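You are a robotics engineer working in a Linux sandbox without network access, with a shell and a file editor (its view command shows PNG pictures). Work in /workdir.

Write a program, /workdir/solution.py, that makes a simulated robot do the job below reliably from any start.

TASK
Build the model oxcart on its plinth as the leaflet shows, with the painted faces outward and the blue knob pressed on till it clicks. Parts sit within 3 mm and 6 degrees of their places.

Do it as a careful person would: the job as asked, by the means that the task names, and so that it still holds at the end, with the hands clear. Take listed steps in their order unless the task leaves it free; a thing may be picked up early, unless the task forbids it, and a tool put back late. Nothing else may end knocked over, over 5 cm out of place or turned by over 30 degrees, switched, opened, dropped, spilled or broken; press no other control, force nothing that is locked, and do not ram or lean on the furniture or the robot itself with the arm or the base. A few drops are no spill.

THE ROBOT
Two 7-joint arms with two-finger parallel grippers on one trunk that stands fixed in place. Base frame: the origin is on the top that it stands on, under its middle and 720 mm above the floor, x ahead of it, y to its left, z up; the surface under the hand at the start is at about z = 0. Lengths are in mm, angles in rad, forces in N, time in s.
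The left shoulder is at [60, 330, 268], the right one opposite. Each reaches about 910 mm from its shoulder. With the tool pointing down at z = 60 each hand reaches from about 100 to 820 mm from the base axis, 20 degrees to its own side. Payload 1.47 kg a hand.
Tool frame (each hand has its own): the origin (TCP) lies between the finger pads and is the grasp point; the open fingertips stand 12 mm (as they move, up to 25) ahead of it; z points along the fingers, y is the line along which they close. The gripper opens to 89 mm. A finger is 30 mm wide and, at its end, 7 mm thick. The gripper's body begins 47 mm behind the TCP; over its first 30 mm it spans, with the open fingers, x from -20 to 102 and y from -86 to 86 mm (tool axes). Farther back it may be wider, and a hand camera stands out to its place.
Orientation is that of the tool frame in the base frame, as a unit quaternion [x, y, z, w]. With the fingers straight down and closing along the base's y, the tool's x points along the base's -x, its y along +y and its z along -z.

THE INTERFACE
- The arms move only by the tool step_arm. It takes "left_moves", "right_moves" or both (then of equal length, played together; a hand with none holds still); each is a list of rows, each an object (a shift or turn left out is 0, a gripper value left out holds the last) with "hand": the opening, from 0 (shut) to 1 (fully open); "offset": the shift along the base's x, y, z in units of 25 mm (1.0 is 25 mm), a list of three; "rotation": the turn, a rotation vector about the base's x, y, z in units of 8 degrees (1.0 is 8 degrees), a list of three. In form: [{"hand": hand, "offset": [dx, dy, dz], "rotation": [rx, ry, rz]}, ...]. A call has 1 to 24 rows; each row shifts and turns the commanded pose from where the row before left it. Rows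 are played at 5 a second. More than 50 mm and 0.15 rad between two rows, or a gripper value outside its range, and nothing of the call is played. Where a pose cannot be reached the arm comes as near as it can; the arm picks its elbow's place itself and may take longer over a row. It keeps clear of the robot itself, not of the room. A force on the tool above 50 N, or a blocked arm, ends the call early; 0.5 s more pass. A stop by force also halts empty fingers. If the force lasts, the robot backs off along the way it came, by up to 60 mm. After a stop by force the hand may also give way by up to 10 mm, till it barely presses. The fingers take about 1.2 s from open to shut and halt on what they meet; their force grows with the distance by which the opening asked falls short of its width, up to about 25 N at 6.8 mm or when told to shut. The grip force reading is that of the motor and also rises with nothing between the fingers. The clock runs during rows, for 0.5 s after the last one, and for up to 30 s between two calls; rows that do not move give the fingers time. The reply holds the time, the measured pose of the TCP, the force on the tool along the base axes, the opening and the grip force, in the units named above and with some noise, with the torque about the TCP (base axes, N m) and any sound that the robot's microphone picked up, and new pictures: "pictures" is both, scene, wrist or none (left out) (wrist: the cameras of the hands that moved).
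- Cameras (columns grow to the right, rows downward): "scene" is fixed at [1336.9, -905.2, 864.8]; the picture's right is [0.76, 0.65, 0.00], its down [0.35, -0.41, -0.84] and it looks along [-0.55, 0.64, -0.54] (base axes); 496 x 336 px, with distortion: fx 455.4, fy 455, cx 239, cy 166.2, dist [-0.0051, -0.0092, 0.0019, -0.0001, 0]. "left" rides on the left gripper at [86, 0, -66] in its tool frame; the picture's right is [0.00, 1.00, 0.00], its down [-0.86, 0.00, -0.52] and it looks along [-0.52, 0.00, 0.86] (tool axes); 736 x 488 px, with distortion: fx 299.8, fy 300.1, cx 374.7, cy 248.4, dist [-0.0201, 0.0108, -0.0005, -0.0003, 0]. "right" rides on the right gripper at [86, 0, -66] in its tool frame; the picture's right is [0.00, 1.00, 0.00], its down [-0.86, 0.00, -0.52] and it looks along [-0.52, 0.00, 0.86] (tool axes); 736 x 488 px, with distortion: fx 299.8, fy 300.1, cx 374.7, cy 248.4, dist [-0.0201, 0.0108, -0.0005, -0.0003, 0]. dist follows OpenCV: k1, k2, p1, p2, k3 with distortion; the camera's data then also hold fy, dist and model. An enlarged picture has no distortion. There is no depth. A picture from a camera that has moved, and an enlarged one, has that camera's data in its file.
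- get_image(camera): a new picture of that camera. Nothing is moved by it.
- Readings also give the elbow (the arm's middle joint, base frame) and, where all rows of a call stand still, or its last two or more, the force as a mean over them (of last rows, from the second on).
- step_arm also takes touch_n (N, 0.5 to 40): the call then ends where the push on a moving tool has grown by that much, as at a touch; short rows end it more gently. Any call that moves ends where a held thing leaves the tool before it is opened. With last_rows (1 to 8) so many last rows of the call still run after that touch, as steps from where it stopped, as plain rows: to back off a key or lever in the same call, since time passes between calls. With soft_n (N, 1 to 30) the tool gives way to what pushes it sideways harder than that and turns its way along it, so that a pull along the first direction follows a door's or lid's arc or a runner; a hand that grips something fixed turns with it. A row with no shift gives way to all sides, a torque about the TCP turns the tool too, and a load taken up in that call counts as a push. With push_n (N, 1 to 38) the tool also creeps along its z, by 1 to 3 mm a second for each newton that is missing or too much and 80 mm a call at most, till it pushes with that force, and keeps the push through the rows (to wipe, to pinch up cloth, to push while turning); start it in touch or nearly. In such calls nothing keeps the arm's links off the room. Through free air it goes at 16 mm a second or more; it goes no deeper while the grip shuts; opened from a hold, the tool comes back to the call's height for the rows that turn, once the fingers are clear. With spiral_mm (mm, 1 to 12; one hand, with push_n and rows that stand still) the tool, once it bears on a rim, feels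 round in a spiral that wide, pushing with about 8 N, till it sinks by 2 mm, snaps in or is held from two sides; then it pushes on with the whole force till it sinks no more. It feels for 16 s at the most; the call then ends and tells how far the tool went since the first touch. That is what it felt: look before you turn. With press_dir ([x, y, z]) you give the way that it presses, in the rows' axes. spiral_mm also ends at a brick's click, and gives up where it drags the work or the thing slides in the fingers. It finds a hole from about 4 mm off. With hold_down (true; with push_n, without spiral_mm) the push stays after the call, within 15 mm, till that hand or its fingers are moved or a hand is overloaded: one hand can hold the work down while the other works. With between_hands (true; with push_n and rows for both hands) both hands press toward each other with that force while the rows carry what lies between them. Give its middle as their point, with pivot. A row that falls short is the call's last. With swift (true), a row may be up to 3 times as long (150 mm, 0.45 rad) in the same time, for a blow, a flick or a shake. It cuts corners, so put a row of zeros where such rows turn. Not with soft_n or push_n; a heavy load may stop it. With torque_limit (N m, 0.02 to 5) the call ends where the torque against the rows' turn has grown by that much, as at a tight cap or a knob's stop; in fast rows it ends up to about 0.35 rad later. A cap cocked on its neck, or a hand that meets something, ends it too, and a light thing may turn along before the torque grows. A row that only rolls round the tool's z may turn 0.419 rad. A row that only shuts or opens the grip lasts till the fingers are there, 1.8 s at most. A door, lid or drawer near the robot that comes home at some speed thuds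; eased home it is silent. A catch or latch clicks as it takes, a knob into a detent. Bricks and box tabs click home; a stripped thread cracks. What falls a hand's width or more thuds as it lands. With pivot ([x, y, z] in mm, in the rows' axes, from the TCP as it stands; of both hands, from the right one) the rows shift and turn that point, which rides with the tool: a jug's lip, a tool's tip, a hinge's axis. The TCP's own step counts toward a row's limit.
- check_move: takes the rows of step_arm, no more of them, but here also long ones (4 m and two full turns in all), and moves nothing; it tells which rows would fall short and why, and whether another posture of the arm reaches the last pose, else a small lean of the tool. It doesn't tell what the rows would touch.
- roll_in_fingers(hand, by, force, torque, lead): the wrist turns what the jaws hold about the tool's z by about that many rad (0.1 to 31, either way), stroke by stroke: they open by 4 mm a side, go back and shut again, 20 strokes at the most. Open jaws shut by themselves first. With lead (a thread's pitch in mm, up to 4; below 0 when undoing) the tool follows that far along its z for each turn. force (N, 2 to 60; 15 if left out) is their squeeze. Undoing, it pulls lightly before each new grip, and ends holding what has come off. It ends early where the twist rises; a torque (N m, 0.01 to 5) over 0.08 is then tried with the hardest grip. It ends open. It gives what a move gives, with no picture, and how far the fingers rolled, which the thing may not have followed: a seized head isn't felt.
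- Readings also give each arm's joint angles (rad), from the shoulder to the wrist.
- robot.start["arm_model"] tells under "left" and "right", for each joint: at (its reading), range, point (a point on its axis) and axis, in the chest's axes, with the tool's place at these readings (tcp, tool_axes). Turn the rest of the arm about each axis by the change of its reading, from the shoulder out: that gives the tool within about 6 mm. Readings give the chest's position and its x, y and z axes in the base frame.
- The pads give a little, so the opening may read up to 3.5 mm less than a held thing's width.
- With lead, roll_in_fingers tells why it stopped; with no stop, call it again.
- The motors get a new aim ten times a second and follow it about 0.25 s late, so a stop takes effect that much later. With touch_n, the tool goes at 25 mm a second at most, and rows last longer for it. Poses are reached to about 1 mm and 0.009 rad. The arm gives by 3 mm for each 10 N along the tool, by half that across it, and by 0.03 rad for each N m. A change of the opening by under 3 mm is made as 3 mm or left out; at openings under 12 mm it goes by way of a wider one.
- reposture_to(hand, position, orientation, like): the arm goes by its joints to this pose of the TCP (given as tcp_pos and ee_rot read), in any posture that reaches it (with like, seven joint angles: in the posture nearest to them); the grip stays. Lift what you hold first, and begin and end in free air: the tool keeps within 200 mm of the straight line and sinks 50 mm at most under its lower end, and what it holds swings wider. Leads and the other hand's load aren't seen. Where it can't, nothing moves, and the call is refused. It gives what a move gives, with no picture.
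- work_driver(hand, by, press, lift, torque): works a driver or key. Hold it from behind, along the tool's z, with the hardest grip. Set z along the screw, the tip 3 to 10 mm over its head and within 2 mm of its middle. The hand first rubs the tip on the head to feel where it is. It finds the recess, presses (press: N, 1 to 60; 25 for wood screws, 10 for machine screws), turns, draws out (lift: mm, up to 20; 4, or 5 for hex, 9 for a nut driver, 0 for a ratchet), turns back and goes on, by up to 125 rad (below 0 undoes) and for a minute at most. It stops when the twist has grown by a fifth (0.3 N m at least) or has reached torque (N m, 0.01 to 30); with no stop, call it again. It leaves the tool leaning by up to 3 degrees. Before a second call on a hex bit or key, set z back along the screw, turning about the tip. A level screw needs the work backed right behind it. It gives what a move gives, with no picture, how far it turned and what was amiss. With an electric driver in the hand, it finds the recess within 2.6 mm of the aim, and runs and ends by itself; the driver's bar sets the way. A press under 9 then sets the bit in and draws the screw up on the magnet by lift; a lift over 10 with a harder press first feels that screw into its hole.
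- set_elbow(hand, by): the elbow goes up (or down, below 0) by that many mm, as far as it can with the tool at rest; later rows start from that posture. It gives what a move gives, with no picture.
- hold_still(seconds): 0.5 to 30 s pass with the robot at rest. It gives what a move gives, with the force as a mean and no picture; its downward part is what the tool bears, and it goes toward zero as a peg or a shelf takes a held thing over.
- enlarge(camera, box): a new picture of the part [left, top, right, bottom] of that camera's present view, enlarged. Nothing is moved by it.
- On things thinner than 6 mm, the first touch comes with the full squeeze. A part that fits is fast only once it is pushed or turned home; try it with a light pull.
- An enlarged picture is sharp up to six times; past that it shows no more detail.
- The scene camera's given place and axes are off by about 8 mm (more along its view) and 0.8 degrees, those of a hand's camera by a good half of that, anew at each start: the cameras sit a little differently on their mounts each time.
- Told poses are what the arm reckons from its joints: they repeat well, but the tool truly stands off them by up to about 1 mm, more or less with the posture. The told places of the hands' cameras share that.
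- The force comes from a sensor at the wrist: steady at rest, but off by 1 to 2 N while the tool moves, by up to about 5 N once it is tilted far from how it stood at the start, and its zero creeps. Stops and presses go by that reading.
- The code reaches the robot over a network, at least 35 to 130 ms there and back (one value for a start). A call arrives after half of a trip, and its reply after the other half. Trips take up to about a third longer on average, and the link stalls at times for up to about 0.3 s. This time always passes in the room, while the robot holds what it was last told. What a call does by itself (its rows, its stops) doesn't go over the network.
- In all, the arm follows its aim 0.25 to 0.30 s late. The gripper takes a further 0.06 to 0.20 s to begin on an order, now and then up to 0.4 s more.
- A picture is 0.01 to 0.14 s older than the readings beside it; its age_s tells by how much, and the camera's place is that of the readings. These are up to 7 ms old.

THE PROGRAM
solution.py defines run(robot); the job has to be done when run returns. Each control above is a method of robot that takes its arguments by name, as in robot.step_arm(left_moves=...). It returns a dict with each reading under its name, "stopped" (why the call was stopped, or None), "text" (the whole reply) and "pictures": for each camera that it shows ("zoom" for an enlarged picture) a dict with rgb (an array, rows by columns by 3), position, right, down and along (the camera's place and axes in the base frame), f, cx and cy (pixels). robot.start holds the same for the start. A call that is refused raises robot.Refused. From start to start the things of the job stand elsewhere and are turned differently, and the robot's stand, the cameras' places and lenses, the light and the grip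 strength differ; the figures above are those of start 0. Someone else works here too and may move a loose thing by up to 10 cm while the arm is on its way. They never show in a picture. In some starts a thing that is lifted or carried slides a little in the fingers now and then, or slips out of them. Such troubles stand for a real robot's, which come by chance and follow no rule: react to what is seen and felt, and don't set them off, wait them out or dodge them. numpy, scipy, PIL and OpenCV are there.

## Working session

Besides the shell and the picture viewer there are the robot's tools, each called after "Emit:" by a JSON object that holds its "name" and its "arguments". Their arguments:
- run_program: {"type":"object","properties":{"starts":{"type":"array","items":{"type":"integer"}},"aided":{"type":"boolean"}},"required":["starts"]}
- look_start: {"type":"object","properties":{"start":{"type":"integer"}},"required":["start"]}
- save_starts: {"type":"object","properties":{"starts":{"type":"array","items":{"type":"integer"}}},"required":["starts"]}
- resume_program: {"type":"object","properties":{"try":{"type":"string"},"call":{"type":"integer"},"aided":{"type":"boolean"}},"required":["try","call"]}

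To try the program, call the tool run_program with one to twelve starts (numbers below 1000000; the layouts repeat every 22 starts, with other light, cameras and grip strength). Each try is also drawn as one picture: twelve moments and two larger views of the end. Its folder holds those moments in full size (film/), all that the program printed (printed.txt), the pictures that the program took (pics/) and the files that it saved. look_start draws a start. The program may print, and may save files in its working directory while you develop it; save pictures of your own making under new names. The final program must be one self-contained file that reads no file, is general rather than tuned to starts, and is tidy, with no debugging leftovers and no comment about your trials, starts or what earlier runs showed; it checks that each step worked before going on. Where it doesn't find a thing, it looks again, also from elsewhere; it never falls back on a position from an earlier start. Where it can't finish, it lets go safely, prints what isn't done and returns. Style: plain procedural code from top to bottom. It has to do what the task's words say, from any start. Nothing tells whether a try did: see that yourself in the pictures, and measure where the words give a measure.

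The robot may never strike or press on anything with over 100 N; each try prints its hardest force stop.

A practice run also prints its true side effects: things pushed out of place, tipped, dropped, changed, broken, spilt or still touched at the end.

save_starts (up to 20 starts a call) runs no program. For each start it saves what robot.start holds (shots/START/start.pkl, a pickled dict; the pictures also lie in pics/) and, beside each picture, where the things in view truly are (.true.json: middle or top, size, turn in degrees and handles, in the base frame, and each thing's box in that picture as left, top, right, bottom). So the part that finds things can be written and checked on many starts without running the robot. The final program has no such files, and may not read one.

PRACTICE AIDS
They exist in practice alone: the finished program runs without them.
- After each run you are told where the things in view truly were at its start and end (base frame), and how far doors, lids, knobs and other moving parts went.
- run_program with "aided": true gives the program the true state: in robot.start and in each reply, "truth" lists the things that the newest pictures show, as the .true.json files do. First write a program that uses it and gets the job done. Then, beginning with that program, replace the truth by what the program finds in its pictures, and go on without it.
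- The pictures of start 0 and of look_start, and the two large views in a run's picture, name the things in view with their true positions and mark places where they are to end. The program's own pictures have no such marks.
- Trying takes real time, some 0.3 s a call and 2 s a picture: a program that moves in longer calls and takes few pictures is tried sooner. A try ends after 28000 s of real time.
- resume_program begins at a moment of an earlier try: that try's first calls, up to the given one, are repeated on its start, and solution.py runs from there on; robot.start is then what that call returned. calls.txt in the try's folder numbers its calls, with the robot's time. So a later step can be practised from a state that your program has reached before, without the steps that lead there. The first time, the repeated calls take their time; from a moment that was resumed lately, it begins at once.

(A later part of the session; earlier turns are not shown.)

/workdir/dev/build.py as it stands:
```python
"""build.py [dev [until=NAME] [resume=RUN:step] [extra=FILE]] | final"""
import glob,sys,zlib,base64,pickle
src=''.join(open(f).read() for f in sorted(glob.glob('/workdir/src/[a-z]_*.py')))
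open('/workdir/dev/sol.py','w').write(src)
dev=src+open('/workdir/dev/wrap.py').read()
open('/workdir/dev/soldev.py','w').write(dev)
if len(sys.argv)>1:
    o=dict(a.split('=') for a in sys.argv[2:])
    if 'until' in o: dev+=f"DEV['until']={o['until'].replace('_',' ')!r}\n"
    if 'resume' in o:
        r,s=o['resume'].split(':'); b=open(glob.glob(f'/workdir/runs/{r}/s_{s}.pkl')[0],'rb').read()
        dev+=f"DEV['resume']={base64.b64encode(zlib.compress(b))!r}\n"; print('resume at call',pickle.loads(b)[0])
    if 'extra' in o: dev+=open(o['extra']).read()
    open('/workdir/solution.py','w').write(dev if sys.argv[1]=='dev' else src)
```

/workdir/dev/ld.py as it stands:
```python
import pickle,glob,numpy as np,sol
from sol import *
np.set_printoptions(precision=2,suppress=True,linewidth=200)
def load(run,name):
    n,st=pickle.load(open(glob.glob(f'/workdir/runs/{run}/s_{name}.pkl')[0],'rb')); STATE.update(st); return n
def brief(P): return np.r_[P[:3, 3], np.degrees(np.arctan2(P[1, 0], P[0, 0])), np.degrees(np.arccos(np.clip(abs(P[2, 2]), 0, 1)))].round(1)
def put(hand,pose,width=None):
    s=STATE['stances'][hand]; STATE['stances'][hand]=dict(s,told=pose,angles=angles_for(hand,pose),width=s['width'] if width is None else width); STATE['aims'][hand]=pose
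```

```bash
cd /workdir; cat src/j_floor.py src/k_knob.py src/z_run.py; cat dev/wrap.py; cat dev/e9.py
```

```text
# ---------------------------------------------------------------- the floor, which is too wide for one hand

def floor_hands(pose, spare):
    """Both hands with shut fingers at the two ends of the floor. The left one takes the far end, and leans where that needs its reach."""
    pose = max(equal_poses("floor", pose), key=lambda equal: equal[0, 0] + equal[1, 0])
    far_end = centre_of(STATE["built"]["plinth"])[:2] + (83 - 50 * pose_of(STATE["built"]["plinth"])[0, 0], 0)
    lean = np.clip((np.linalg.norm(far_end - arm_spine("left", np.zeros(7))[0, :2]) - 665) / 3, 0, 14)
    at_end = shift(83 + spare, 0, 5.3) @ turn(Y, 3)
    return dict(left=pose @ at_end @ turn(X, -lean) @ turn(Z, -90) @ FINGERTIP, right=pose @ HALF_TURN @ at_end @ turn(Z, -90) @ FINGERTIP)


def make_room(pose, margin):
    """Sets aside what would be in the way of the floor at this pose, or of the hands at its ends."""
    hands = [(hand_shape(0), at) for spare in (0, 4) for at in floor_hands(pose, spare).values()]
    clear_away([(shape_of("floor"), pose)] + hands, margin=margin)


def see_floor(floor, views):
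    """Fits the loose floor to these views."""
    seat(floor, None, pose_of(floor), slack((20, 20, 1), (1, 1, 20)))
    refit(views, [floor])
    if make_sure_of(floor, views, slack((10, 3, 0.5), (0.5, 0.5, 3)), pose_of(floor)) < CONVINCING:
        lose(floor, "is not where it was")


def drag_floor(floor):
    """Draws the floor away from its tray's rim with a fingertip, to make room for a hand behind it."""
    hand, tray = "left", pose_of(next(thing for thing in STATE["things"] if thing["kind"] == "body_tray"))
    for attempt in range(5):
        in_tray = (inverse(tray) @ pose_of(floor))[:3, 3]
        if in_tray[0] > 21.5 or np.linalg.norm(in_tray - (0, 0, 16)) > 40:
            return
        way = shift(*(25.5 - in_tray[0]) * tray[:3, 0])
        make_room(way @ pose_of(floor), 3)
        press = tray @ shift(31 + max(in_tray[0], 0) * 0.8, in_tray[1], 26) @ turn(Z, -90) @ FINGERTIP
        point_at(hand, press)
        see_floor(floor, [look(hand)])
        drag(hand, press, 3 + attempt, way)
        set_pose(floor, shift(*-2 * tray[:3, 0]) @ way @ pose_of(floor))
        see_floor(floor, [look(hand)])
    raise Trouble("the floor does not come away from the tray's rim")


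def floor_forces(zero):
    """How hard the hands squeeze the floor, and how hard something under it pushes back."""
    call("hold_still", seconds=0.5)
    left, right = (STATE["stances"][hand]["force"] - zero[hand] for hand in HANDS)
    return (left - right) @ unit((tool("left") - tool("right"))[:3, 3]) / 2, (left + right)[2]


def squeeze_floor(floor):
    """Takes the floor between the backs of both hands' fingers. Returns the hands' force readings without it."""
    make_room(pose_of(floor), 1)
    park("left")
    for hand in ("right", "left"):
        set_width(hand, 0)
        travel(hand, shift(0, 0, 40) @ floor_hands(pose_of(floor), 2)[hand])
    see_floor(floor, [look(hand) for hand in HANDS])
    pose, goals = pose_of(floor), floor_hands(pose_of(floor), 2)
    move({hand: shift(0, 0, 16) @ goals[hand] for hand in HANDS}, 10, touch_n=12)
    move(goals, 2, touch_n=5)
    if max((tool(hand) - goals[hand])[2, 3] for hand in HANDS) > 2.5:
        move({hand: shift(0, 0, 40) @ goals[hand] for hand in HANDS}, 10)
        lose(floor, "leaves the fingers no room")
    call("hold_still", seconds=0.5)
    zero, along = {hand: STATE["stances"][hand]["force"] for hand in HANDS}, unit((goals["left"] - goals["right"])[:3, 3])
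    for _ in range(8):
        missing = 13 - floor_forces(zero)[0]
        if missing < 2:
            break
        move({hand: shift(*-side * min(missing / 3.5, 2.5) * along) @ aim_of(hand) for hand, side in zip(HANDS, SIGNS)}, 1)
    pose = shift(*((tool("left") + tool("right"))[:3, 3] / 2 - pose[:3, 3]) @ along * along) @ pose
    seat(floor, "left", inverse(tool("left")) @ pose, slack((2, 1, 2), (1, 2, 1)))
    return zero


def carry_floor(floor, goal, pace, zero):
    """Moves the floor to a pose between both hands. Returns how hard something pushes it up there."""
    start, aims = pose_of(floor), {hand: aim_of(hand) for hand in HANDS}
    pieces = int(apart(start, goal)[1] / 10) + 1
    for piece in range(1, pieces + 1):
        if move({hand: between(start, goal, piece / pieces) @ inverse(start) @ aims[hand] for hand in HANDS}, pace):
            break
    squeeze, support = floor_forces(zero)
    if squeeze < 4:
        raise Trouble("the floor slipped from between the hands")
    return support


def lower_floor(floor, chassis, place, zero):
    """Lowers the floor onto the chassis' pegs. Returns whether they entered its holes."""
    for attempt in range(6):
        nudge = shift(*STATE["dice"].normal(0, 0.25 * attempt, 2))
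        for height in (16, 13, 13):
            views = [look(hand) for hand in HANDS]
            refit(views, list(STATE["built"].values()) + [floor])
            make_sure_of(floor, views, slack((1, 5, 3), (6, 1, 2)), pose_of(floor))
            carry_floor(floor, pose_of(chassis) @ place @ shift(0, 0, height) @ nudge, 8, zero)
        if all(carry_floor(floor, pose_of(chassis) @ place @ shift(0, 0, height) @ nudge, 2, zero) < 6 for height in (7, 4)):
            carry_floor(floor, pose_of(chassis) @ place @ shift(0, 0, 0.5), 2, zero)
            return True
        carry_floor(floor, pose_of(chassis) @ place @ shift(0, 0, 16), 4, zero)
    return False


def lay_floor(name, chassis, place):
    """Sets the floor on the chassis, or back where it lay if it will not go on."""
    floor, laid = loose_parts("floor")[0], False
    drag_floor(floor)
    zero = squeeze_floor(floor)
    start = pose_of(floor)
    place = min(equal_poses("floor", place), key=lambda equal: apart(start, pose_of(chassis) @ equal)[1])
    way = [start, shift(0, 0, 20) @ start, shift(0, 0, 150 - start[2, 3]) @ start, pose_of(chassis) @ place @ shift(0, 0, 67)]
    try:
        for pose, pace in zip(way[1:], (5, 15, 15)):
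            carry_floor(floor, pose, pace, zero)
        laid = lower_floor(floor, chassis, place, zero)
        for pose in [] if laid else way[::-1]:
            carry_floor(floor, pose, 8, zero)
    finally:
        pose, along = pose_of(floor), unit((tool("left") - tool("right"))[:3, 3])
        seat(floor, None, pose, FREE)["lost"] = not laid
        move({hand: shift(*side * 6 * along) @ tool(hand) for hand, side in zip(HANDS, SIGNS)}, 2)
        move({hand: shift(0, 0, 70) @ aim_of(hand) for hand in HANDS}, 15)
    if not laid:
        raise Trouble("the floor does not go onto its pegs")
    set_pose(seat(floor, chassis, place, slack(3, 4)), pose)
    set_width("left", PEEPING)
    confirm(name, floor, watch_cart("left", floor, None))


# ---------------------------------------------------------------- pressing the knob home

def plan_press(knob_top, bar_top):
    """Which hand presses the knob, and the poses of both: the other one leans on the tie bar next to it."""
    shut, options = hand_shape(0), []
    cloud = surroundings("left", (), False)["cloud"]
    for hand, lean, toward, heading, own in itertools.product(HANDS, (15, 25), range(0, 360, 45), range(0, 360, 90), range(0, 360, 90)):
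        holding = bar_top @ turn(Z, toward) @ turn(Y, lean) @ turn(Z, heading) @ FINGERTIP
        options.append((lean + STATE["dice"].normal(0, 3), hand, {hand: knob_top @ turn(Z, own) @ FINGERTIP, other(hand): holding}))
    for _, hand, poses in sorted(options, key=lambda option: option[0]):
        beside = np.concatenate([carry(shift(0, 0, rise) @ poses[hand], shut["cloud"]) for rise in (-60, 0, 60)])
        if (gap_to(beside, shut, poses[other(hand)], 20) == 20 and gap_to(cloud, shut, shift(0, 0, 9) @ poses[other(hand)], 2) == 2
                and all(both_can_stand({each: shift(0, 0, rise) @ poses[each] for each in HANDS}) for rise in (0, 45))):
            return hand, poses
    raise Trouble("the hands cannot both get at the cart")


def clicked():
    return "snap" in STATE["heard"] or "click" in STATE["heard"]


def press_knob():
    """Presses on the knob, harder and harder till it clicks, while the other hand keeps the cart from tipping."""
    chassis, knob = pose_of(STATE["built"]["chassis"]), STATE["built"]["knob"]
    rise = (inverse(chassis) @ pose_of(knob))[2, 3]
    hand, poses = plan_press(chassis @ shift(176.1, 0, rise + 20.6), chassis @ shift(62, 0, 89.8))
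    order = sorted(HANDS, key=lambda each: poses[each][0, 3])
    for each in HANDS:
        park(each)
    for each in order:
        set_width(each, 0)
        travel(each, shift(0, 0, 45) @ poses[each])
    for each, press in ((other(hand), 4), (hand, 0)):
        go(each, shift(0, 0, 12) @ poses[each], 12)
        move({each: shift(0, 0, -10) @ poses[each]}, 1.5, touch_n=3)
        move({each: shift(0, 0, -press) @ aim_of(each)}, 1)
    for _ in range(22):
        move({hand: shift(0, 0, -1.8) @ aim_of(hand)})
        call("hold_still", seconds=0.5)
        if clicked() or STATE["stances"][hand]["force"][2] > 38 or tool(hand)[2, 3] < poses[hand][2, 3] - 14:
            break
    for each in (hand, other(hand)):
        move({each: shift(0, 0, 45) @ poses[each]}, 8)
    for each in order[::-1]:
        park(each)
    if not clicked():
        raise Trouble("the knob does not click")


# ---------------------------------------------------------------- the job

def begin(robot):
    chest = shift(*robot.start["chest position"])
    chest[:3, :3] = np.transpose(robot.start["chest axes"])
    STATE.update(robot=robot, arms=robot.start["arm_model"], chest=chest, things=[], built={}, tried=[], heard="", stances={}, gains={},
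                 dice=np.random.default_rng(0), mounts={hand: dict(step=np.zeros(6), slack=MOUNT_SLACK) for hand in HANDS},
                 errors={hand: dict(step=np.zeros(6), slack=STANCE_SLACK) for hand in HANDS})
    note_readings(robot.start)
    STATE["tables"] = seat(dict(kind="tables"), None, shift(705, -35, 0), slack((20, 40, 0.01), (0.01, 0.01, 1)))
    STATE["things"].append(STATE["tables"])
    STATE.update(shaken=False, lenses={}, aims={hand: STATE["stances"][hand]["told"] for hand in HANDS})


def recover():
    """Sets things right after a trouble, so that the work can go on."""
    call("hold_still", seconds=1.5)
    for hand in HANDS:
        check_hold(hand)
    for hand in HANDS:
        withdraw(hand)
    for hand in HANDS:
        if held_by(hand) and not any(name.endswith(held_by(hand)[0]["kind"]) for name, _, _ in steps_left()[:1]):
            put_down(hand)
    for thing in STATE["things"]:
        if thing.get("lost"):
            find_again(thing)
            STATE["shaken"] |= np.linalg.norm(centre_of(thing) - centre_of(STATE["built"]["plinth"])) < 200


def steps_left():
    return [step for step in STEPS if step[0] not in STATE["built"]]


def build(name, parent, place):
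    (lay_floor if name == "floor" else fit_part)(name, STATE["built"][parent], place)


def build_cart():
    """Works through the leaflet. After a trouble it sets things right and goes on, as long as it makes headway."""
    troubles, fewest = [], len(STEPS)
    while len(troubles) < 12:
        try:
            if troubles:
                recover()
            if STATE["shaken"]:
                STATE["shaken"] = False
                inspect()
            while steps_left():
                build(*steps_left()[0])
                if len(steps_left()) < fewest:
                    troubles, fewest = [], len(steps_left())
            if not clicked():
                press_knob()
            return inspect()
        except Trouble as trouble:
            troubles.append(trouble)
    raise troubles[-1]


def stand_clear():
    """Sets down what the hands still hold and takes them away from the work."""
    for action, hand in itertools.product((check_hold, withdraw, put_down, park, park), HANDS):
        try:
            if action is not put_down or held_by(hand):
                action(hand)
        except Trouble:
            continue


def run(robot):
    begin(robot)
    try:
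        survey()
        build_cart()
        print("The oxcart is built and the knob has clicked.")
    except Trouble as trouble:
        undone = [name for name, _, _ in steps_left()] + ["the knob's click"] * (not clicked())
        print(f"Stopped: {trouble}. Not done: {', '.join(undone) or 'the last check'}.")
    stand_clear()


# ================================================================ dev wrapper
import pickle, time, zlib, base64, traceback, os
np.set_printoptions(precision=2, suppress=True, linewidth=200)
DEV = dict(n=0, replies=[], t0=time.process_time(), draw=True, out='.', truth={})
def log(*a):
    DEV.setdefault('f', None)
    if DEV['f'] is None: DEV['f'] = open(DEV['out'] + '/log.txt', 'w')
    print(*a, file=DEV['f'], flush=True)
def deg(s): return np.array(s) * [1, 1, 1, 57.3, 57.3, 57.3]
def brief(P): return np.r_[P[:3, 3], np.degrees(np.arctan2(P[1, 0], P[0, 0])), np.degrees(np.arccos(np.clip(abs(P[2, 2]), 0, 1)))].round(1)
def short(s): return 'TOUCH' if 'changed by as much' in s else s[:150]
_call = call
def call(control, **kw):
    r = _call(control, **kw); DEV['n'] += 1
    DEV['replies'].append((control, {k: ({c: {a: b for a, b in p.items() if a != 'rgb'} for c, p in v.items()} if k == 'pictures' and v else v) for k, v in r.items()}))
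    for t in r.get('truth') or []: DEV['truth'][t['name'], DEV['n']] = t
    if control in ('step_arm', 'reposture_to', 'hold_still'):
        hs = [h for h in HANDS if h + '_moves' in kw or kw.get('hand') == h] or DEV.get('last', HANDS); DEV['last'] = hs
        s = ' '.join(f"{h[0]}{brief(tool(h))} w{STATE['stances'][h]['width']:.1f} F{STATE['stances'][h]['force'].round(1)}" for h in hs)
        rows = kw.get(hs[0] + '_moves', [])
        log(f"   {DEV['n']} {control[:4]}{len(rows) or ''}", *[f'{k}={v}' for k, v in kw.items() if k.endswith(('_n', '_mm'))], s, short(r['stopped'] or ''), *[l for l in r['text'].split('\n') if any(w in l.lower() for w in ('sound', 'heard', 'click', 'thud', 'microph'))])
    return r
_make_view = make_view
def make_view(*a):
    v = _make_view(*a); v['n'] = DEV['n']; return v
def overlay(v, things, tag=''):
    if not DEV['draw']: return
    im = np.clip(v['rgb'] * 1.15, 0, 255).astype(np.uint8)
    for t in things:
        line = seen_outline(t, v)
        if line is None: continue
        for p in project(v, inverse(camera_pose(v)) @ pose_of(t, v['stances']), line['points']):
            cv2.circle(im, tuple((p * 16).round().astype(int)), 10, (0, 255, 0) if isinstance(t['parent'], str) else (0, 255, 255), -1, cv2.LINE_AA, 4)
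    cv2.putText(im, f"{v['n']} {tag}", (3, 15), 0, 0.55, (255, 255, 0)); cv2.imwrite(f"{DEV['out']}/o{v['n']:04d}.jpg", im[..., ::-1], [1, 88])
_refit = refit
def refit(views, things, *a):
    before = [pose_of(t) for t in things]
    _refit(views, things, *a)
    for v in views: overlay(v, things, DEV.get('step', ''))
    log('  fit', [v['n'] for v in views], *[f"{t['kind']}{deg(untwist(inverse(b) @ pose_of(t))).round(1)}{np.array(agreement(t, views))}" for t, b in zip(things, before) if t is things[-1] or t is things[0] or t is DEV.get('target')])
_search = search
def search(kind, views, *a):
    f = _search(kind, views, *a); log(' search', kind, len(views), *[f'{s:.2f}{brief(pose_of(t)).round()}' for s, t in f[:3]], 'cpu %.0f' % (time.process_time() - DEV['t0']))
    return f
_take = take
def take(plan):
    DEV['target'] = plan['thing']
    log(' take', plan['thing']['kind'], 'HANDOVER' * ('meeting' in plan), plan['hand'], brief(pose_of(plan['thing'])), 'tool', brief(pose_of(plan['thing']) @ plan['tool']), 'cost %.2f' % plan['cost'], 'open', plan['opening'], 'cpu %.0f' % (time.process_time() - DEV['t0']))
    return _take(plan)
_confirm = confirm
def confirm(name, thing, views):
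    before = deg(thing['step'])
    try: return _confirm(name, thing, views)
    finally: log(' confirm', name, before, deg(thing['step']), np.array(agreement(thing, views)))
_inspect = inspect
def inspect():
    snapshot('inspect%d' % DEV['n']); n = DEV['n']; global refit
    def spy(views, things, *a):
        keep(views, things, *a)
        for k, t in STATE['built'].items(): log(' inspect', k, deg(t['step']).round(1), np.array(agreement(t, views)))
    keep, refit = refit, spy
    try: return _inspect()
    finally: refit = keep
_pk = press_knob
def press_knob():
    log('== press', DEV['n']); snapshot('press'); return _pk()
_put_down = put_down
def put_down(hand):
    log(' put_down', held_by(hand)[0]['kind']); DEV.setdefault('troubles', []).append(f"{DEV['n']}:put {held_by(hand)[0]['kind']}"); return _put_down(hand)
_push_home = push_home
def push_home(hand, kind, goal, way, spiral):
    log('  before', np.r_[np.cross(way, (tool(hand) - goal)[:3, 3]), deg(untwist(inverse(goal) @ tool(hand)))[3:]].round(1))
    left = _push_home(hand, kind, goal, way, spiral)
    log('  after', np.r_[np.cross(way, (tool(hand) - goal)[:3, 3]), deg(untwist(inverse(goal) @ tool(hand)))[3:]].round(1), 'left %.1f' % left); return left
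def _init(self, *a):
    Exception.__init__(self, *a); log(' TROUBLE', DEV['n'], str(a[0])[:150])
    if 'no clear way' in a[0] and 'go_and_see' in ''.join(traceback.format_stack()): return
    if 'nowhere' in a[0]: DEV['nowhere'] = DEV.get('nowhere', 0) + 1
    if DEV.get('nowhere', 0) > 1: raise SystemExit
    len(DEV.get('troubles', [])) < 12 and snapshot('t%d' % DEV['n']); DEV.setdefault('troubles', []).append(f"{DEV['n']}:{str(a[0])[4:40]}")
Trouble.__init__ = _init
def snapshot(name):
    pickle.dump((DEV['n'], {k: v for k, v in STATE.items() if k != 'robot'}), open(f"{DEV['out']}/s_{name.replace(' ', '_')}.pkl", 'wb'))
_build = build
def build(name, *a):
    if name == DEV.get('until') or len(DEV.get('troubles', [])) > 16: raise SystemExit
    if DEV.get('step') != name: snapshot(name)
    DEV['step'] = name; log('==', name, 'call', DEV['n'], 'cpu %.0f' % (time.process_time() - DEV['t0']))
    return _build(name, *a)
_begin = begin
def begin(robot):
    if 'resume' in DEV: STATE['robot'] = robot
    else: _begin(robot)
_survey = survey
def survey():
    if 'resume' in DEV:
        DEV['n'], state = pickle.loads(zlib.decompress(base64.b64decode(DEV['resume']))); STATE.update(state); return
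    _survey()
    log(' table', brief(pose_of(STATE['tables'])), ' mounts', *[deg(STATE['mounts'][h]['step']) for h in HANDS])
_run = run
def run(robot):
    try: _run(robot)
    except SystemExit: pass
    except Exception: log(traceback.format_exc()); print(traceback.format_exc()[-600:])
    finally:
        snapshot('end')
        pickle.dump((DEV['n'] - len(DEV['replies']), {k: v for k, v in robot.start.items() if k != 'pictures'}, DEV['replies'], DEV.get('resume')), open(DEV['out'] + '/replies.pkl', 'wb'))
        print('built', len(STATE['built']) - 1, 'calls', DEV['n'], 'cpu %.0f' % (time.process_time() - DEV['t0']), *DEV.get('troubles', [])[:5], sep=' ')


# ---- practice only: let go of a part in mid-carry, to exercise the recovery
TEST = dict(rng=np.random.default_rng(int(time.time() * 1000) % 2 ** 31), due=None, done=[], share=0.27)
_take9, _play9, _build9 = take, play, build
def take(plan):
    name = DEV.get('step')
    if 'meeting' not in plan and name not in TEST['done'] and name.endswith(plan['thing']['kind']):
        TEST['done'].append(name)
        TEST['due'] = [plan['hand'], int(TEST['rng'].integers(5, 42))] if TEST['rng'].random() < TEST['share'] else None
    return _take9(plan)
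def play(rows, **options):
    due = TEST['due']
    if not due or due[0] not in rows or not held_by(due[0]) or len(rows) > 1:
        return _play9(rows, **options)
    hand = due[0]
    if len(rows[hand]) < due[1]:
        due[1] -= len(rows[hand]); return _play9(rows, **options)
    TEST['due'] = None; thing = held_by(hand)[0]
    _play9({hand: rows[hand][:due[1]]}, **options)
    log(' DROP', thing['kind'], brief(pose_of(thing))); DEV.setdefault('drops', []).append(f"{DEV['n']}:{thing['kind']}")
    call('step_arm', **{hand + '_moves': [dict(hand=float(min((thing['width'] + 8) / WIDEST, 1)))]})
    call('step_arm', **{hand + '_moves': [dict(hand=0.0)]})
    STATE['aims'][hand] = STATE['stances'][hand]['told']
    return 'stopped: the held thing has left the tool'
def build(name, *a):
    if DEV.get('step') != name:
        DEV['all'] = DEV.get('all', []) + DEV.get('troubles', []); DEV['troubles'] = []; TEST['due'] = None
    return _build9(name, *a)
_run9 = run
def run(robot):
    if not robot.start.get('truth'): TEST['share'] = 0
    _run9(robot); print('drops', *DEV.get('drops', []), 'troubles', len(DEV.get('all', [])))
```

```bash
cd /workdir/dev; sleep 60; cat /tmp/a0.txt | tail -20; cat /tmp/a1.txt | tail -20; cat dry.py; cat t33.py; cat ev
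```

```text
028_start53 OK calls 480 cpu 241 chas:r0 whee:r0 whee:r0 pin:r2 pin:r2 side:l2 side:l2 gate:l0 gate:l0 sack:l0 sack:l2 sack>r0 bar:l2 bar:l2 yoke:l4 yoke>r2 knob:r1 | |
"""dry run of the planning with a kinematic robot and perfect sight.  dry.py RUN [from_step] [drop=kind,n]"""
import sys,os,pickle,glob,time,copy,numpy as np
import soldev as S
from soldev import *
from scipy.spatial.transform import Rotation as R
S.DEV['draw']=False
NOTES=[]
def note(s):
    if s[:28] not in [n[:28] for n in NOTES[-6:]]: NOTES.append(s)
    log('  NOTE',s)
class Fake:
    class Refused(Exception): pass
    def __init__(s):
        s.r=dict(text='',stopped=None)
        for h in HANDS:
            st=STATE['stances'][h]; s.r.update({h+'_width':st['width'],h+'_ft_force':[0,0,0]}); s.put(h,st['told'],st['angles'])
    def pose(s,h):
        T=shift(*s.r[h+'_tcp_pos']); T[:3,:3]=R.from_quat(s.r[h+'_ee_rot']).as_matrix(); return T
    def put(s,h,T,q):
        s.r[h+'_tcp_pos']=list(T[:3,3]); s.r[h+'_ee_rot']=list(R.from_matrix(T[:3,:3]).as_quat()); s.r[h+'_joint angles']=list(q)
    def check(s,h,T,around,part):
        loads=loads_of(h)[:None if part else 1]
        g=min(gap_to(around['cloud'],sh,T@pl,1) for sh,pl in loads)
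        if g<-1.5 and not DEV.get('loose'): note(f"HIT {DEV.get('step')} {h} call {DEV['n']} gap {g:.1f} at {brief(T)}")
    def step_arm(s,**k):
        r=dict(s.r)
        for h in HANDS:
            rows=k.get(h+'_moves',[]); around=rows and surroundings(h)
            for i,row in enumerate(rows):
                T=s.pose(h); T[:3,3]+=25*np.array(row.get('offset',[0,0,0])); T[:3,:3]=R.from_rotvec(np.radians(8)*np.array(row.get('rotation',[0,0,0]))).as_matrix()@T[:3,:3]
                q=np.array(s.r[h+'_joint angles']); a=angles_for(h,T,q)
                if a is None: note(f"NOIK {DEV.get('step')} {h} call {DEV['n']} {brief(T)}"); a=q
                s.put(h,T,a)
                if 'hand' in row: s.r[h+'_width']=row['hand']*88.8 or DEV.get('w',0)
                elif i%3==0 or i==len(rows)-1: s.check(h,T,around,np.linalg.norm(row['offset'])*25>8.5)
                if k.get('touch_n')==3 and held_by(h) and DEV.get('putting'):
                    t=held_by(h)[0]; c=carry(T@inverse(STATE['stances'][h]['told'])@pose_of(t),shape_of(t['kind'])['corners'])
                    if c[:,2].min()<ground_level(c.mean(0))+0.8: return dict(s.r,stopped="row's line")
        return dict(s.r)
    def reposture_to(s,hand,position,orientation,like):
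        T=shift(*position); T[:3,:3]=R.from_quat(orientation).as_matrix(); s.put(hand,T,like); return dict(s.r)
    def hold_still(s,seconds): return dict(s.r,heard='snap' if len(steps_left())==0 else None)
def s_look(hand,spot=None):
    return dict(hand=hand,stances=dict(STATE['stances']),on_tool=shift(*CAMERA_AT),n=DEV['n'])
S.look=s_look; S.refit=lambda *a:None; S.make_sure_of=lambda *a:1.; S.adjust=lambda *a:None; S.likeness=lambda *a:1.; S.agreement=lambda *a:(1.,1.,100); S.floor_forces=lambda z:(13,0)
S.find_again=lambda t:t.update(lost=False); S.snapshot=lambda n:None
def wrap(name,before=None,after=None):
    f=getattr(S,name)
    def g(*a,**k):
        before and before(*a,**k)
        try: return f(*a,**k)
        finally: after and after(*a,**k)
    setattr(S,name,g)
def counted(plan):
    DEV['w']=plan['width']-0.7; DEV.setdefault('takes',[]).append(f"{plan['thing']['kind'][:4]}{'>' if 'meeting' in plan else ':'}{plan['hand'][0]}{plan['cost']:.0f}")
wrap('take',counted,lambda p:DEV.update(w=0))
wrap('let_go',lambda h,*a:DEV.update(last_t=held_by(h)[0]),lambda *a:DEV['last_t'].update(step=np.zeros(6)))
wrap('put_down',lambda h:DEV.update(putting=True),lambda h:DEV.update(putting=False))
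for n in ('press_knob','lay_floor'): wrap(n,lambda *a:DEV.update(loose=True),lambda *a:DEV.update(loose=False))
def start(run,snap='chassis',out='/tmp/dry'):
    n,st=pickle.load(open(f'/workdir/runs/{run}/s_{snap}.pkl' if '/' not in run else run,'rb')); STATE.clear(); STATE.update(st); STATE.setdefault('shaken',False)
    for h in HANDS: STATE['errors'][h]['step']=np.zeros(6); STATE['aims'][h]=STATE['stances'][h]['told']
    STATE['robot']=Fake(); os.makedirs(out,exist_ok=True); DEV.update(out=out,f=None,n=0,troubles=[],takes=[],t0=time.process_time(),step=None,replies=[]); NOTES.clear()
def save(f): pickle.dump((DEV['n'],{k:v for k,v in STATE.items() if k!='robot'}),open(f,'wb'))
def report(tag,end):
    print(tag,end,'calls',DEV['n'],'cpu %.0f'%(time.process_time()-DEV['t0']),' '.join(DEV['takes']),'|',*DEV['troubles'][:6],'|',*NOTES[:4],flush=True)
if __name__=='__main__':
    for run in sys.argv[1:]:
        out='/tmp/dry/'+run.split('start')[1]; start(run,out=out)
        S.snapshot=lambda n:save(f"{out}/s_{n.replace(' ','_')}.pkl")
        try: S.build_cart(); S.stand_clear(); end='OK'
        except (Trouble,SystemExit) as e: end='FAIL '+DEV['step']
        report(run,end)
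from dry import *
import itertools
_drag=S.drag
def drag(hand,press,depth,way):
    DEV['loose']=True; _drag(hand,press,depth,way); DEV['loose']=False
    t=DEV['dragged']; rolls=t['kind'] in SPIN_AXIS and abs(pose_of(t)[:3,:3]@SPIN_AXIS[t['kind']]@unit(way[:3,3]))<0.6
    seat(t,None,shift(*way[:3,3]*(0.5 if rolls else 0.9))@pose_of(t),FREE); DEV['takes'].append(f"drag{hand[0]}{way[:2,3].round()}{brief(press)[4]:.0f}")
S.drag=drag; wrap('draw_out',lambda t:DEV.update(dragged=t))
for c in sys.argv[1:]:
    if ':' in c: start(*c.split(':'),out='/tmp/x'+c[-2:])
    else: start(f'/tmp/drop/{c}/s.pkl',out='/tmp/x'+c)
    step=steps_left()[0]; end='FAIL'
    for attempt in range(6):
        try:
            S.recover(); S.build(*step); end='OK'; break
        except Trouble as e: pass
    DEV['troubles']=[x.split(':')[1][:16] for x in DEV['troubles']]
    report(f'{c} {step[0]}',end)
#!/bin/bash
# ev RUN [maxlines]: events
grep -E '^==|TROUBLE|confirm|put_down| take ' /workdir/runs/$1/log.txt | sed -E 's/([0-9])\.([] ])/\1\2/g; s/ +/ /g; s/\[ /[/g; s/ \]/]/g' | cut -c1-150 | head -${2:-40}
```

```bash
cd /workdir/dev; grep -E '^==|TROUBLE|take' /tmp/dry/57/log.txt | cut -c1-200 | tail -30; cat /tmp/a0.txt
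```

```text
 take wheel  right [ 506.  -229.    62.3   -5.7    0.2] tool [ 506.1 -229.1  105.2  174.3    0.2] cost 0.21 open 29.4 cpu 4
== right wheel call 53 cpu 5
 take wheel  right [ 489.  -398.8   62.2  174.7    0.3] tool [ 489.1 -399.   105.1   -5.3    0.3] cost 0.25 open 29.4 cpu 5
== left pin call 79 cpu 6
 take pin  right [ 667.2 -128.2    0.2 -117.7    0.6] tool [ 673.3 -137.8   48.7  122.3   14.4] cost 2.16 open 30.8 cpu 11
== right pin call 102 cpu 12
 take pin  right [ 612.  -324.2    8.4  -62.9    0.2] tool [ 601.5 -329.6   56.9   27.1   14.8] cost 2.48 open 30.8 cpu 18
== floor call 126 cpu 19
== left side call 160 cpu 20
 take side  left [446.1 283.1  20.3 179.6   0.2] tool [446.3 283.1  84.1  -0.4   0.2] cost 2.06 open 25.6 cpu 24
== right side call 185 cpu 25
 take side  left [446.4 332.8  20.4  -0.4   0.3] tool [446.7 332.5  84.1  -0.4   0.3] cost 2.28 open 25.6 cpu 29
== front gate call 208 cpu 29
 take gate  left [411.8 381.2   8.2  -0.5   0.1] tool [411.8 381.   55.9  -0.5   0.1] cost 0.16 open 24.4 cpu 30
== rear gate call 233 cpu 31
 take gate  left [512.1 380.2   7.9  -0.6   0.3] tool [512.  380.4  55.6  -0.6   0.3] cost 0.17 open 24.4 cpu 31
== front sack call 259 cpu 32
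 take sack  left [ 638.1  234.2    7.3 -171.9    0.3] tool [637.7 234.3  89.1   8.1   0.3] cost 0.17 open 47 cpu 32
== rear sack call 284 cpu 33
 take sack  left [563.6 481.3  -0.1 -65.1   0.4] tool [563.6 480.7  81.6 114.9   0.4] cost 0.17 open 47 cpu 33
== front bar call 309 cpu 34
 take bar  left [460.  469.2   0.4 142.6   0.3] tool [ 440.7  443.7   28.6 -127.4    0.3] cost 2.32 open 34 cpu 42
== rear bar call 334 cpu 43
 take bar  left [ 579.5  178.     7.9 -172.5    1.6] tool [574.6 209.6  36.2  97.5   1.6] cost 2.41 open 34 cpu 51
== yoke call 358 cpu 51
 take yoke  left [ 667.    13.    -0.8 -161.1    0.8] tool [666.5  12.9  35.1 -71.1   0.8] cost 1.41 open 33.4 cpu 52
== knob call 383 cpu 54
 take knob  right [ 394.3 -159.1    8.9  172.3   89.4] tool [ 396.6 -142.5   29.1   82.3    0.6] cost 1.50 open 36.2 cpu 261
 TROUBLE 403 no grip was found in which the knob can be set in
== knob call 404 cpu 270
```

```bash
cd /workdir/dev; sleep 200; grep -E '^==|TROUBLE|take|put_d' /tmp/dry/57/log.txt | cut -c1-200 | tail -12; cat /tmp/a0.txt; ./ev 028_start57 100 | tail -22
```

```text
 take bar  left [460.  469.2   0.4 142.6   0.3] tool [ 440.7  443.7   28.6 -127.4    0.3] cost 2.32 open 34 cpu 42
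== rear bar call 334 cpu 43
 take bar  left [ 579.5  178.     7.9 -172.5    1.6] tool [574.6 209.6  36.2  97.5   1.6] cost 2.41 open 34 cpu 51
== yoke call 358 cpu 51
 take yoke  left [ 667.    13.    -0.8 -161.1    0.8] tool [666.5  12.9  35.1 -71.1   0.8] cost 1.41 open 33.4 cpu 52
== knob call 383 cpu 54
 take knob  right [ 394.3 -159.1    8.9  172.3   89.4] tool [ 396.6 -142.5   29.1   82.3    0.6] cost 1.50 open 36.2 cpu 261
 put_down knob
 TROUBLE 403 no grip was found in which the knob can be set in
== knob call 404 cpu 270
 take knob  right [ 455.3 -289.4   17.2    0.    90. ] tool [ 455.3 -306.8   40.2   90.    45. ] cost 8.13 open 36.2 cpu 297
== press 434
028_start57 OK calls 463 cpu 300 chas:r0 whee:r0 whee:r0 pin:r2 pin:r2 side:l2 side:l2 gate:l0 gate:l0 sack:l0 sack:l0 bar:l2 bar:l2 yoke:l1 knob:r2 knob:r8 | 396:put knob 403:rip was found in which the knob can  |
 TROUBLE 915 the knob did not come between the fingers
== knob call 928 cpu 668
 take knob right [413.2 -249.3 16.7 5.8 89.3] tool [414.3 -260.2 41 -84.2 29.3] cost 11.41 open 36.2 cpu 795
 TROUBLE 939 the knob did not come between the fingers
== knob call 951 cpu 797
 take knob right [413.2 -249.7 16.8 5.4 88.2] tool [415.3 -272.1 37.8 95.4 58.2] cost 11.32 open 36.2 cpu 926
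 TROUBLE 962 the knob did not come between the fingers
== knob call 975 cpu 928
 take knob right [412.9 -249.5 16.6 5.8 89] tool [415.2 -272.2 37.3 96.3 59] cost 13.55 open 36.2 cpu 1072
 TROUBLE 986 the knob did not come between the fingers
== knob call 999 cpu 1074
 take knob right [412.7 -249.3 16.5 7.5 89.4] tool [414.1 -260.2 40.7 97.5 29.4] cost 13.64 open 36.2 cpu 1216
 TROUBLE 1010 the knob did not come between the fingers
== knob call 1023 cpu 1218
 take knob right [412.8 -249.2 16.6 7.4 89.2] tool [414.1 -260 40.8 -82.5 29.2] cost 13.50 open 36.2 cpu 1364
 TROUBLE 1034 the knob did not come between the fingers
== knob call 1046 cpu 1366
 take knob right [413.2 -249.1 16.8 4.3 88] tool [414.1 -259.5 41.3 94.2 28] cost 14.89 open 36.2 cpu 1501
 TROUBLE 1057 the knob did not come between the fingers
== knob call 1070 cpu 1502
 take knob right [412.8 -248.8 16.6 5.9 88.8] tool [408.6 -266.3 39.1 110.3 45.8] cost 14.57 open 30.2 cpu 1626
 TROUBLE 1081 the knob did not come between the fingers
```

```bash
cd /workdir/dev; python build.py dev; ./py lint.py; tail -3 ../solution.py; rm -rf /tmp/src_030; cp -r ../src /tmp/src_030; df -h /workdir | tail -1
```

```text
[True, True] True
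unused ['run'] []
        snapshot('end')
        pickle.dump((DEV['n'] - len(DEV['replies']), {k: v for k, v in robot.start.items() if k != 'pictures'}, DEV['replies'], DEV.get('resume')), open(DEV['out'] + '/replies.pkl', 'wb'))
        print('built', len(STATE['built']) - 1, 'calls', DEV['n'], 'cpu %.0f' % (time.process_time() - DEV['t0']), *DEV.get('troubles', [])[:5], sep=' ')
/dev/vda        252G  7.2G   74G   9% /
```

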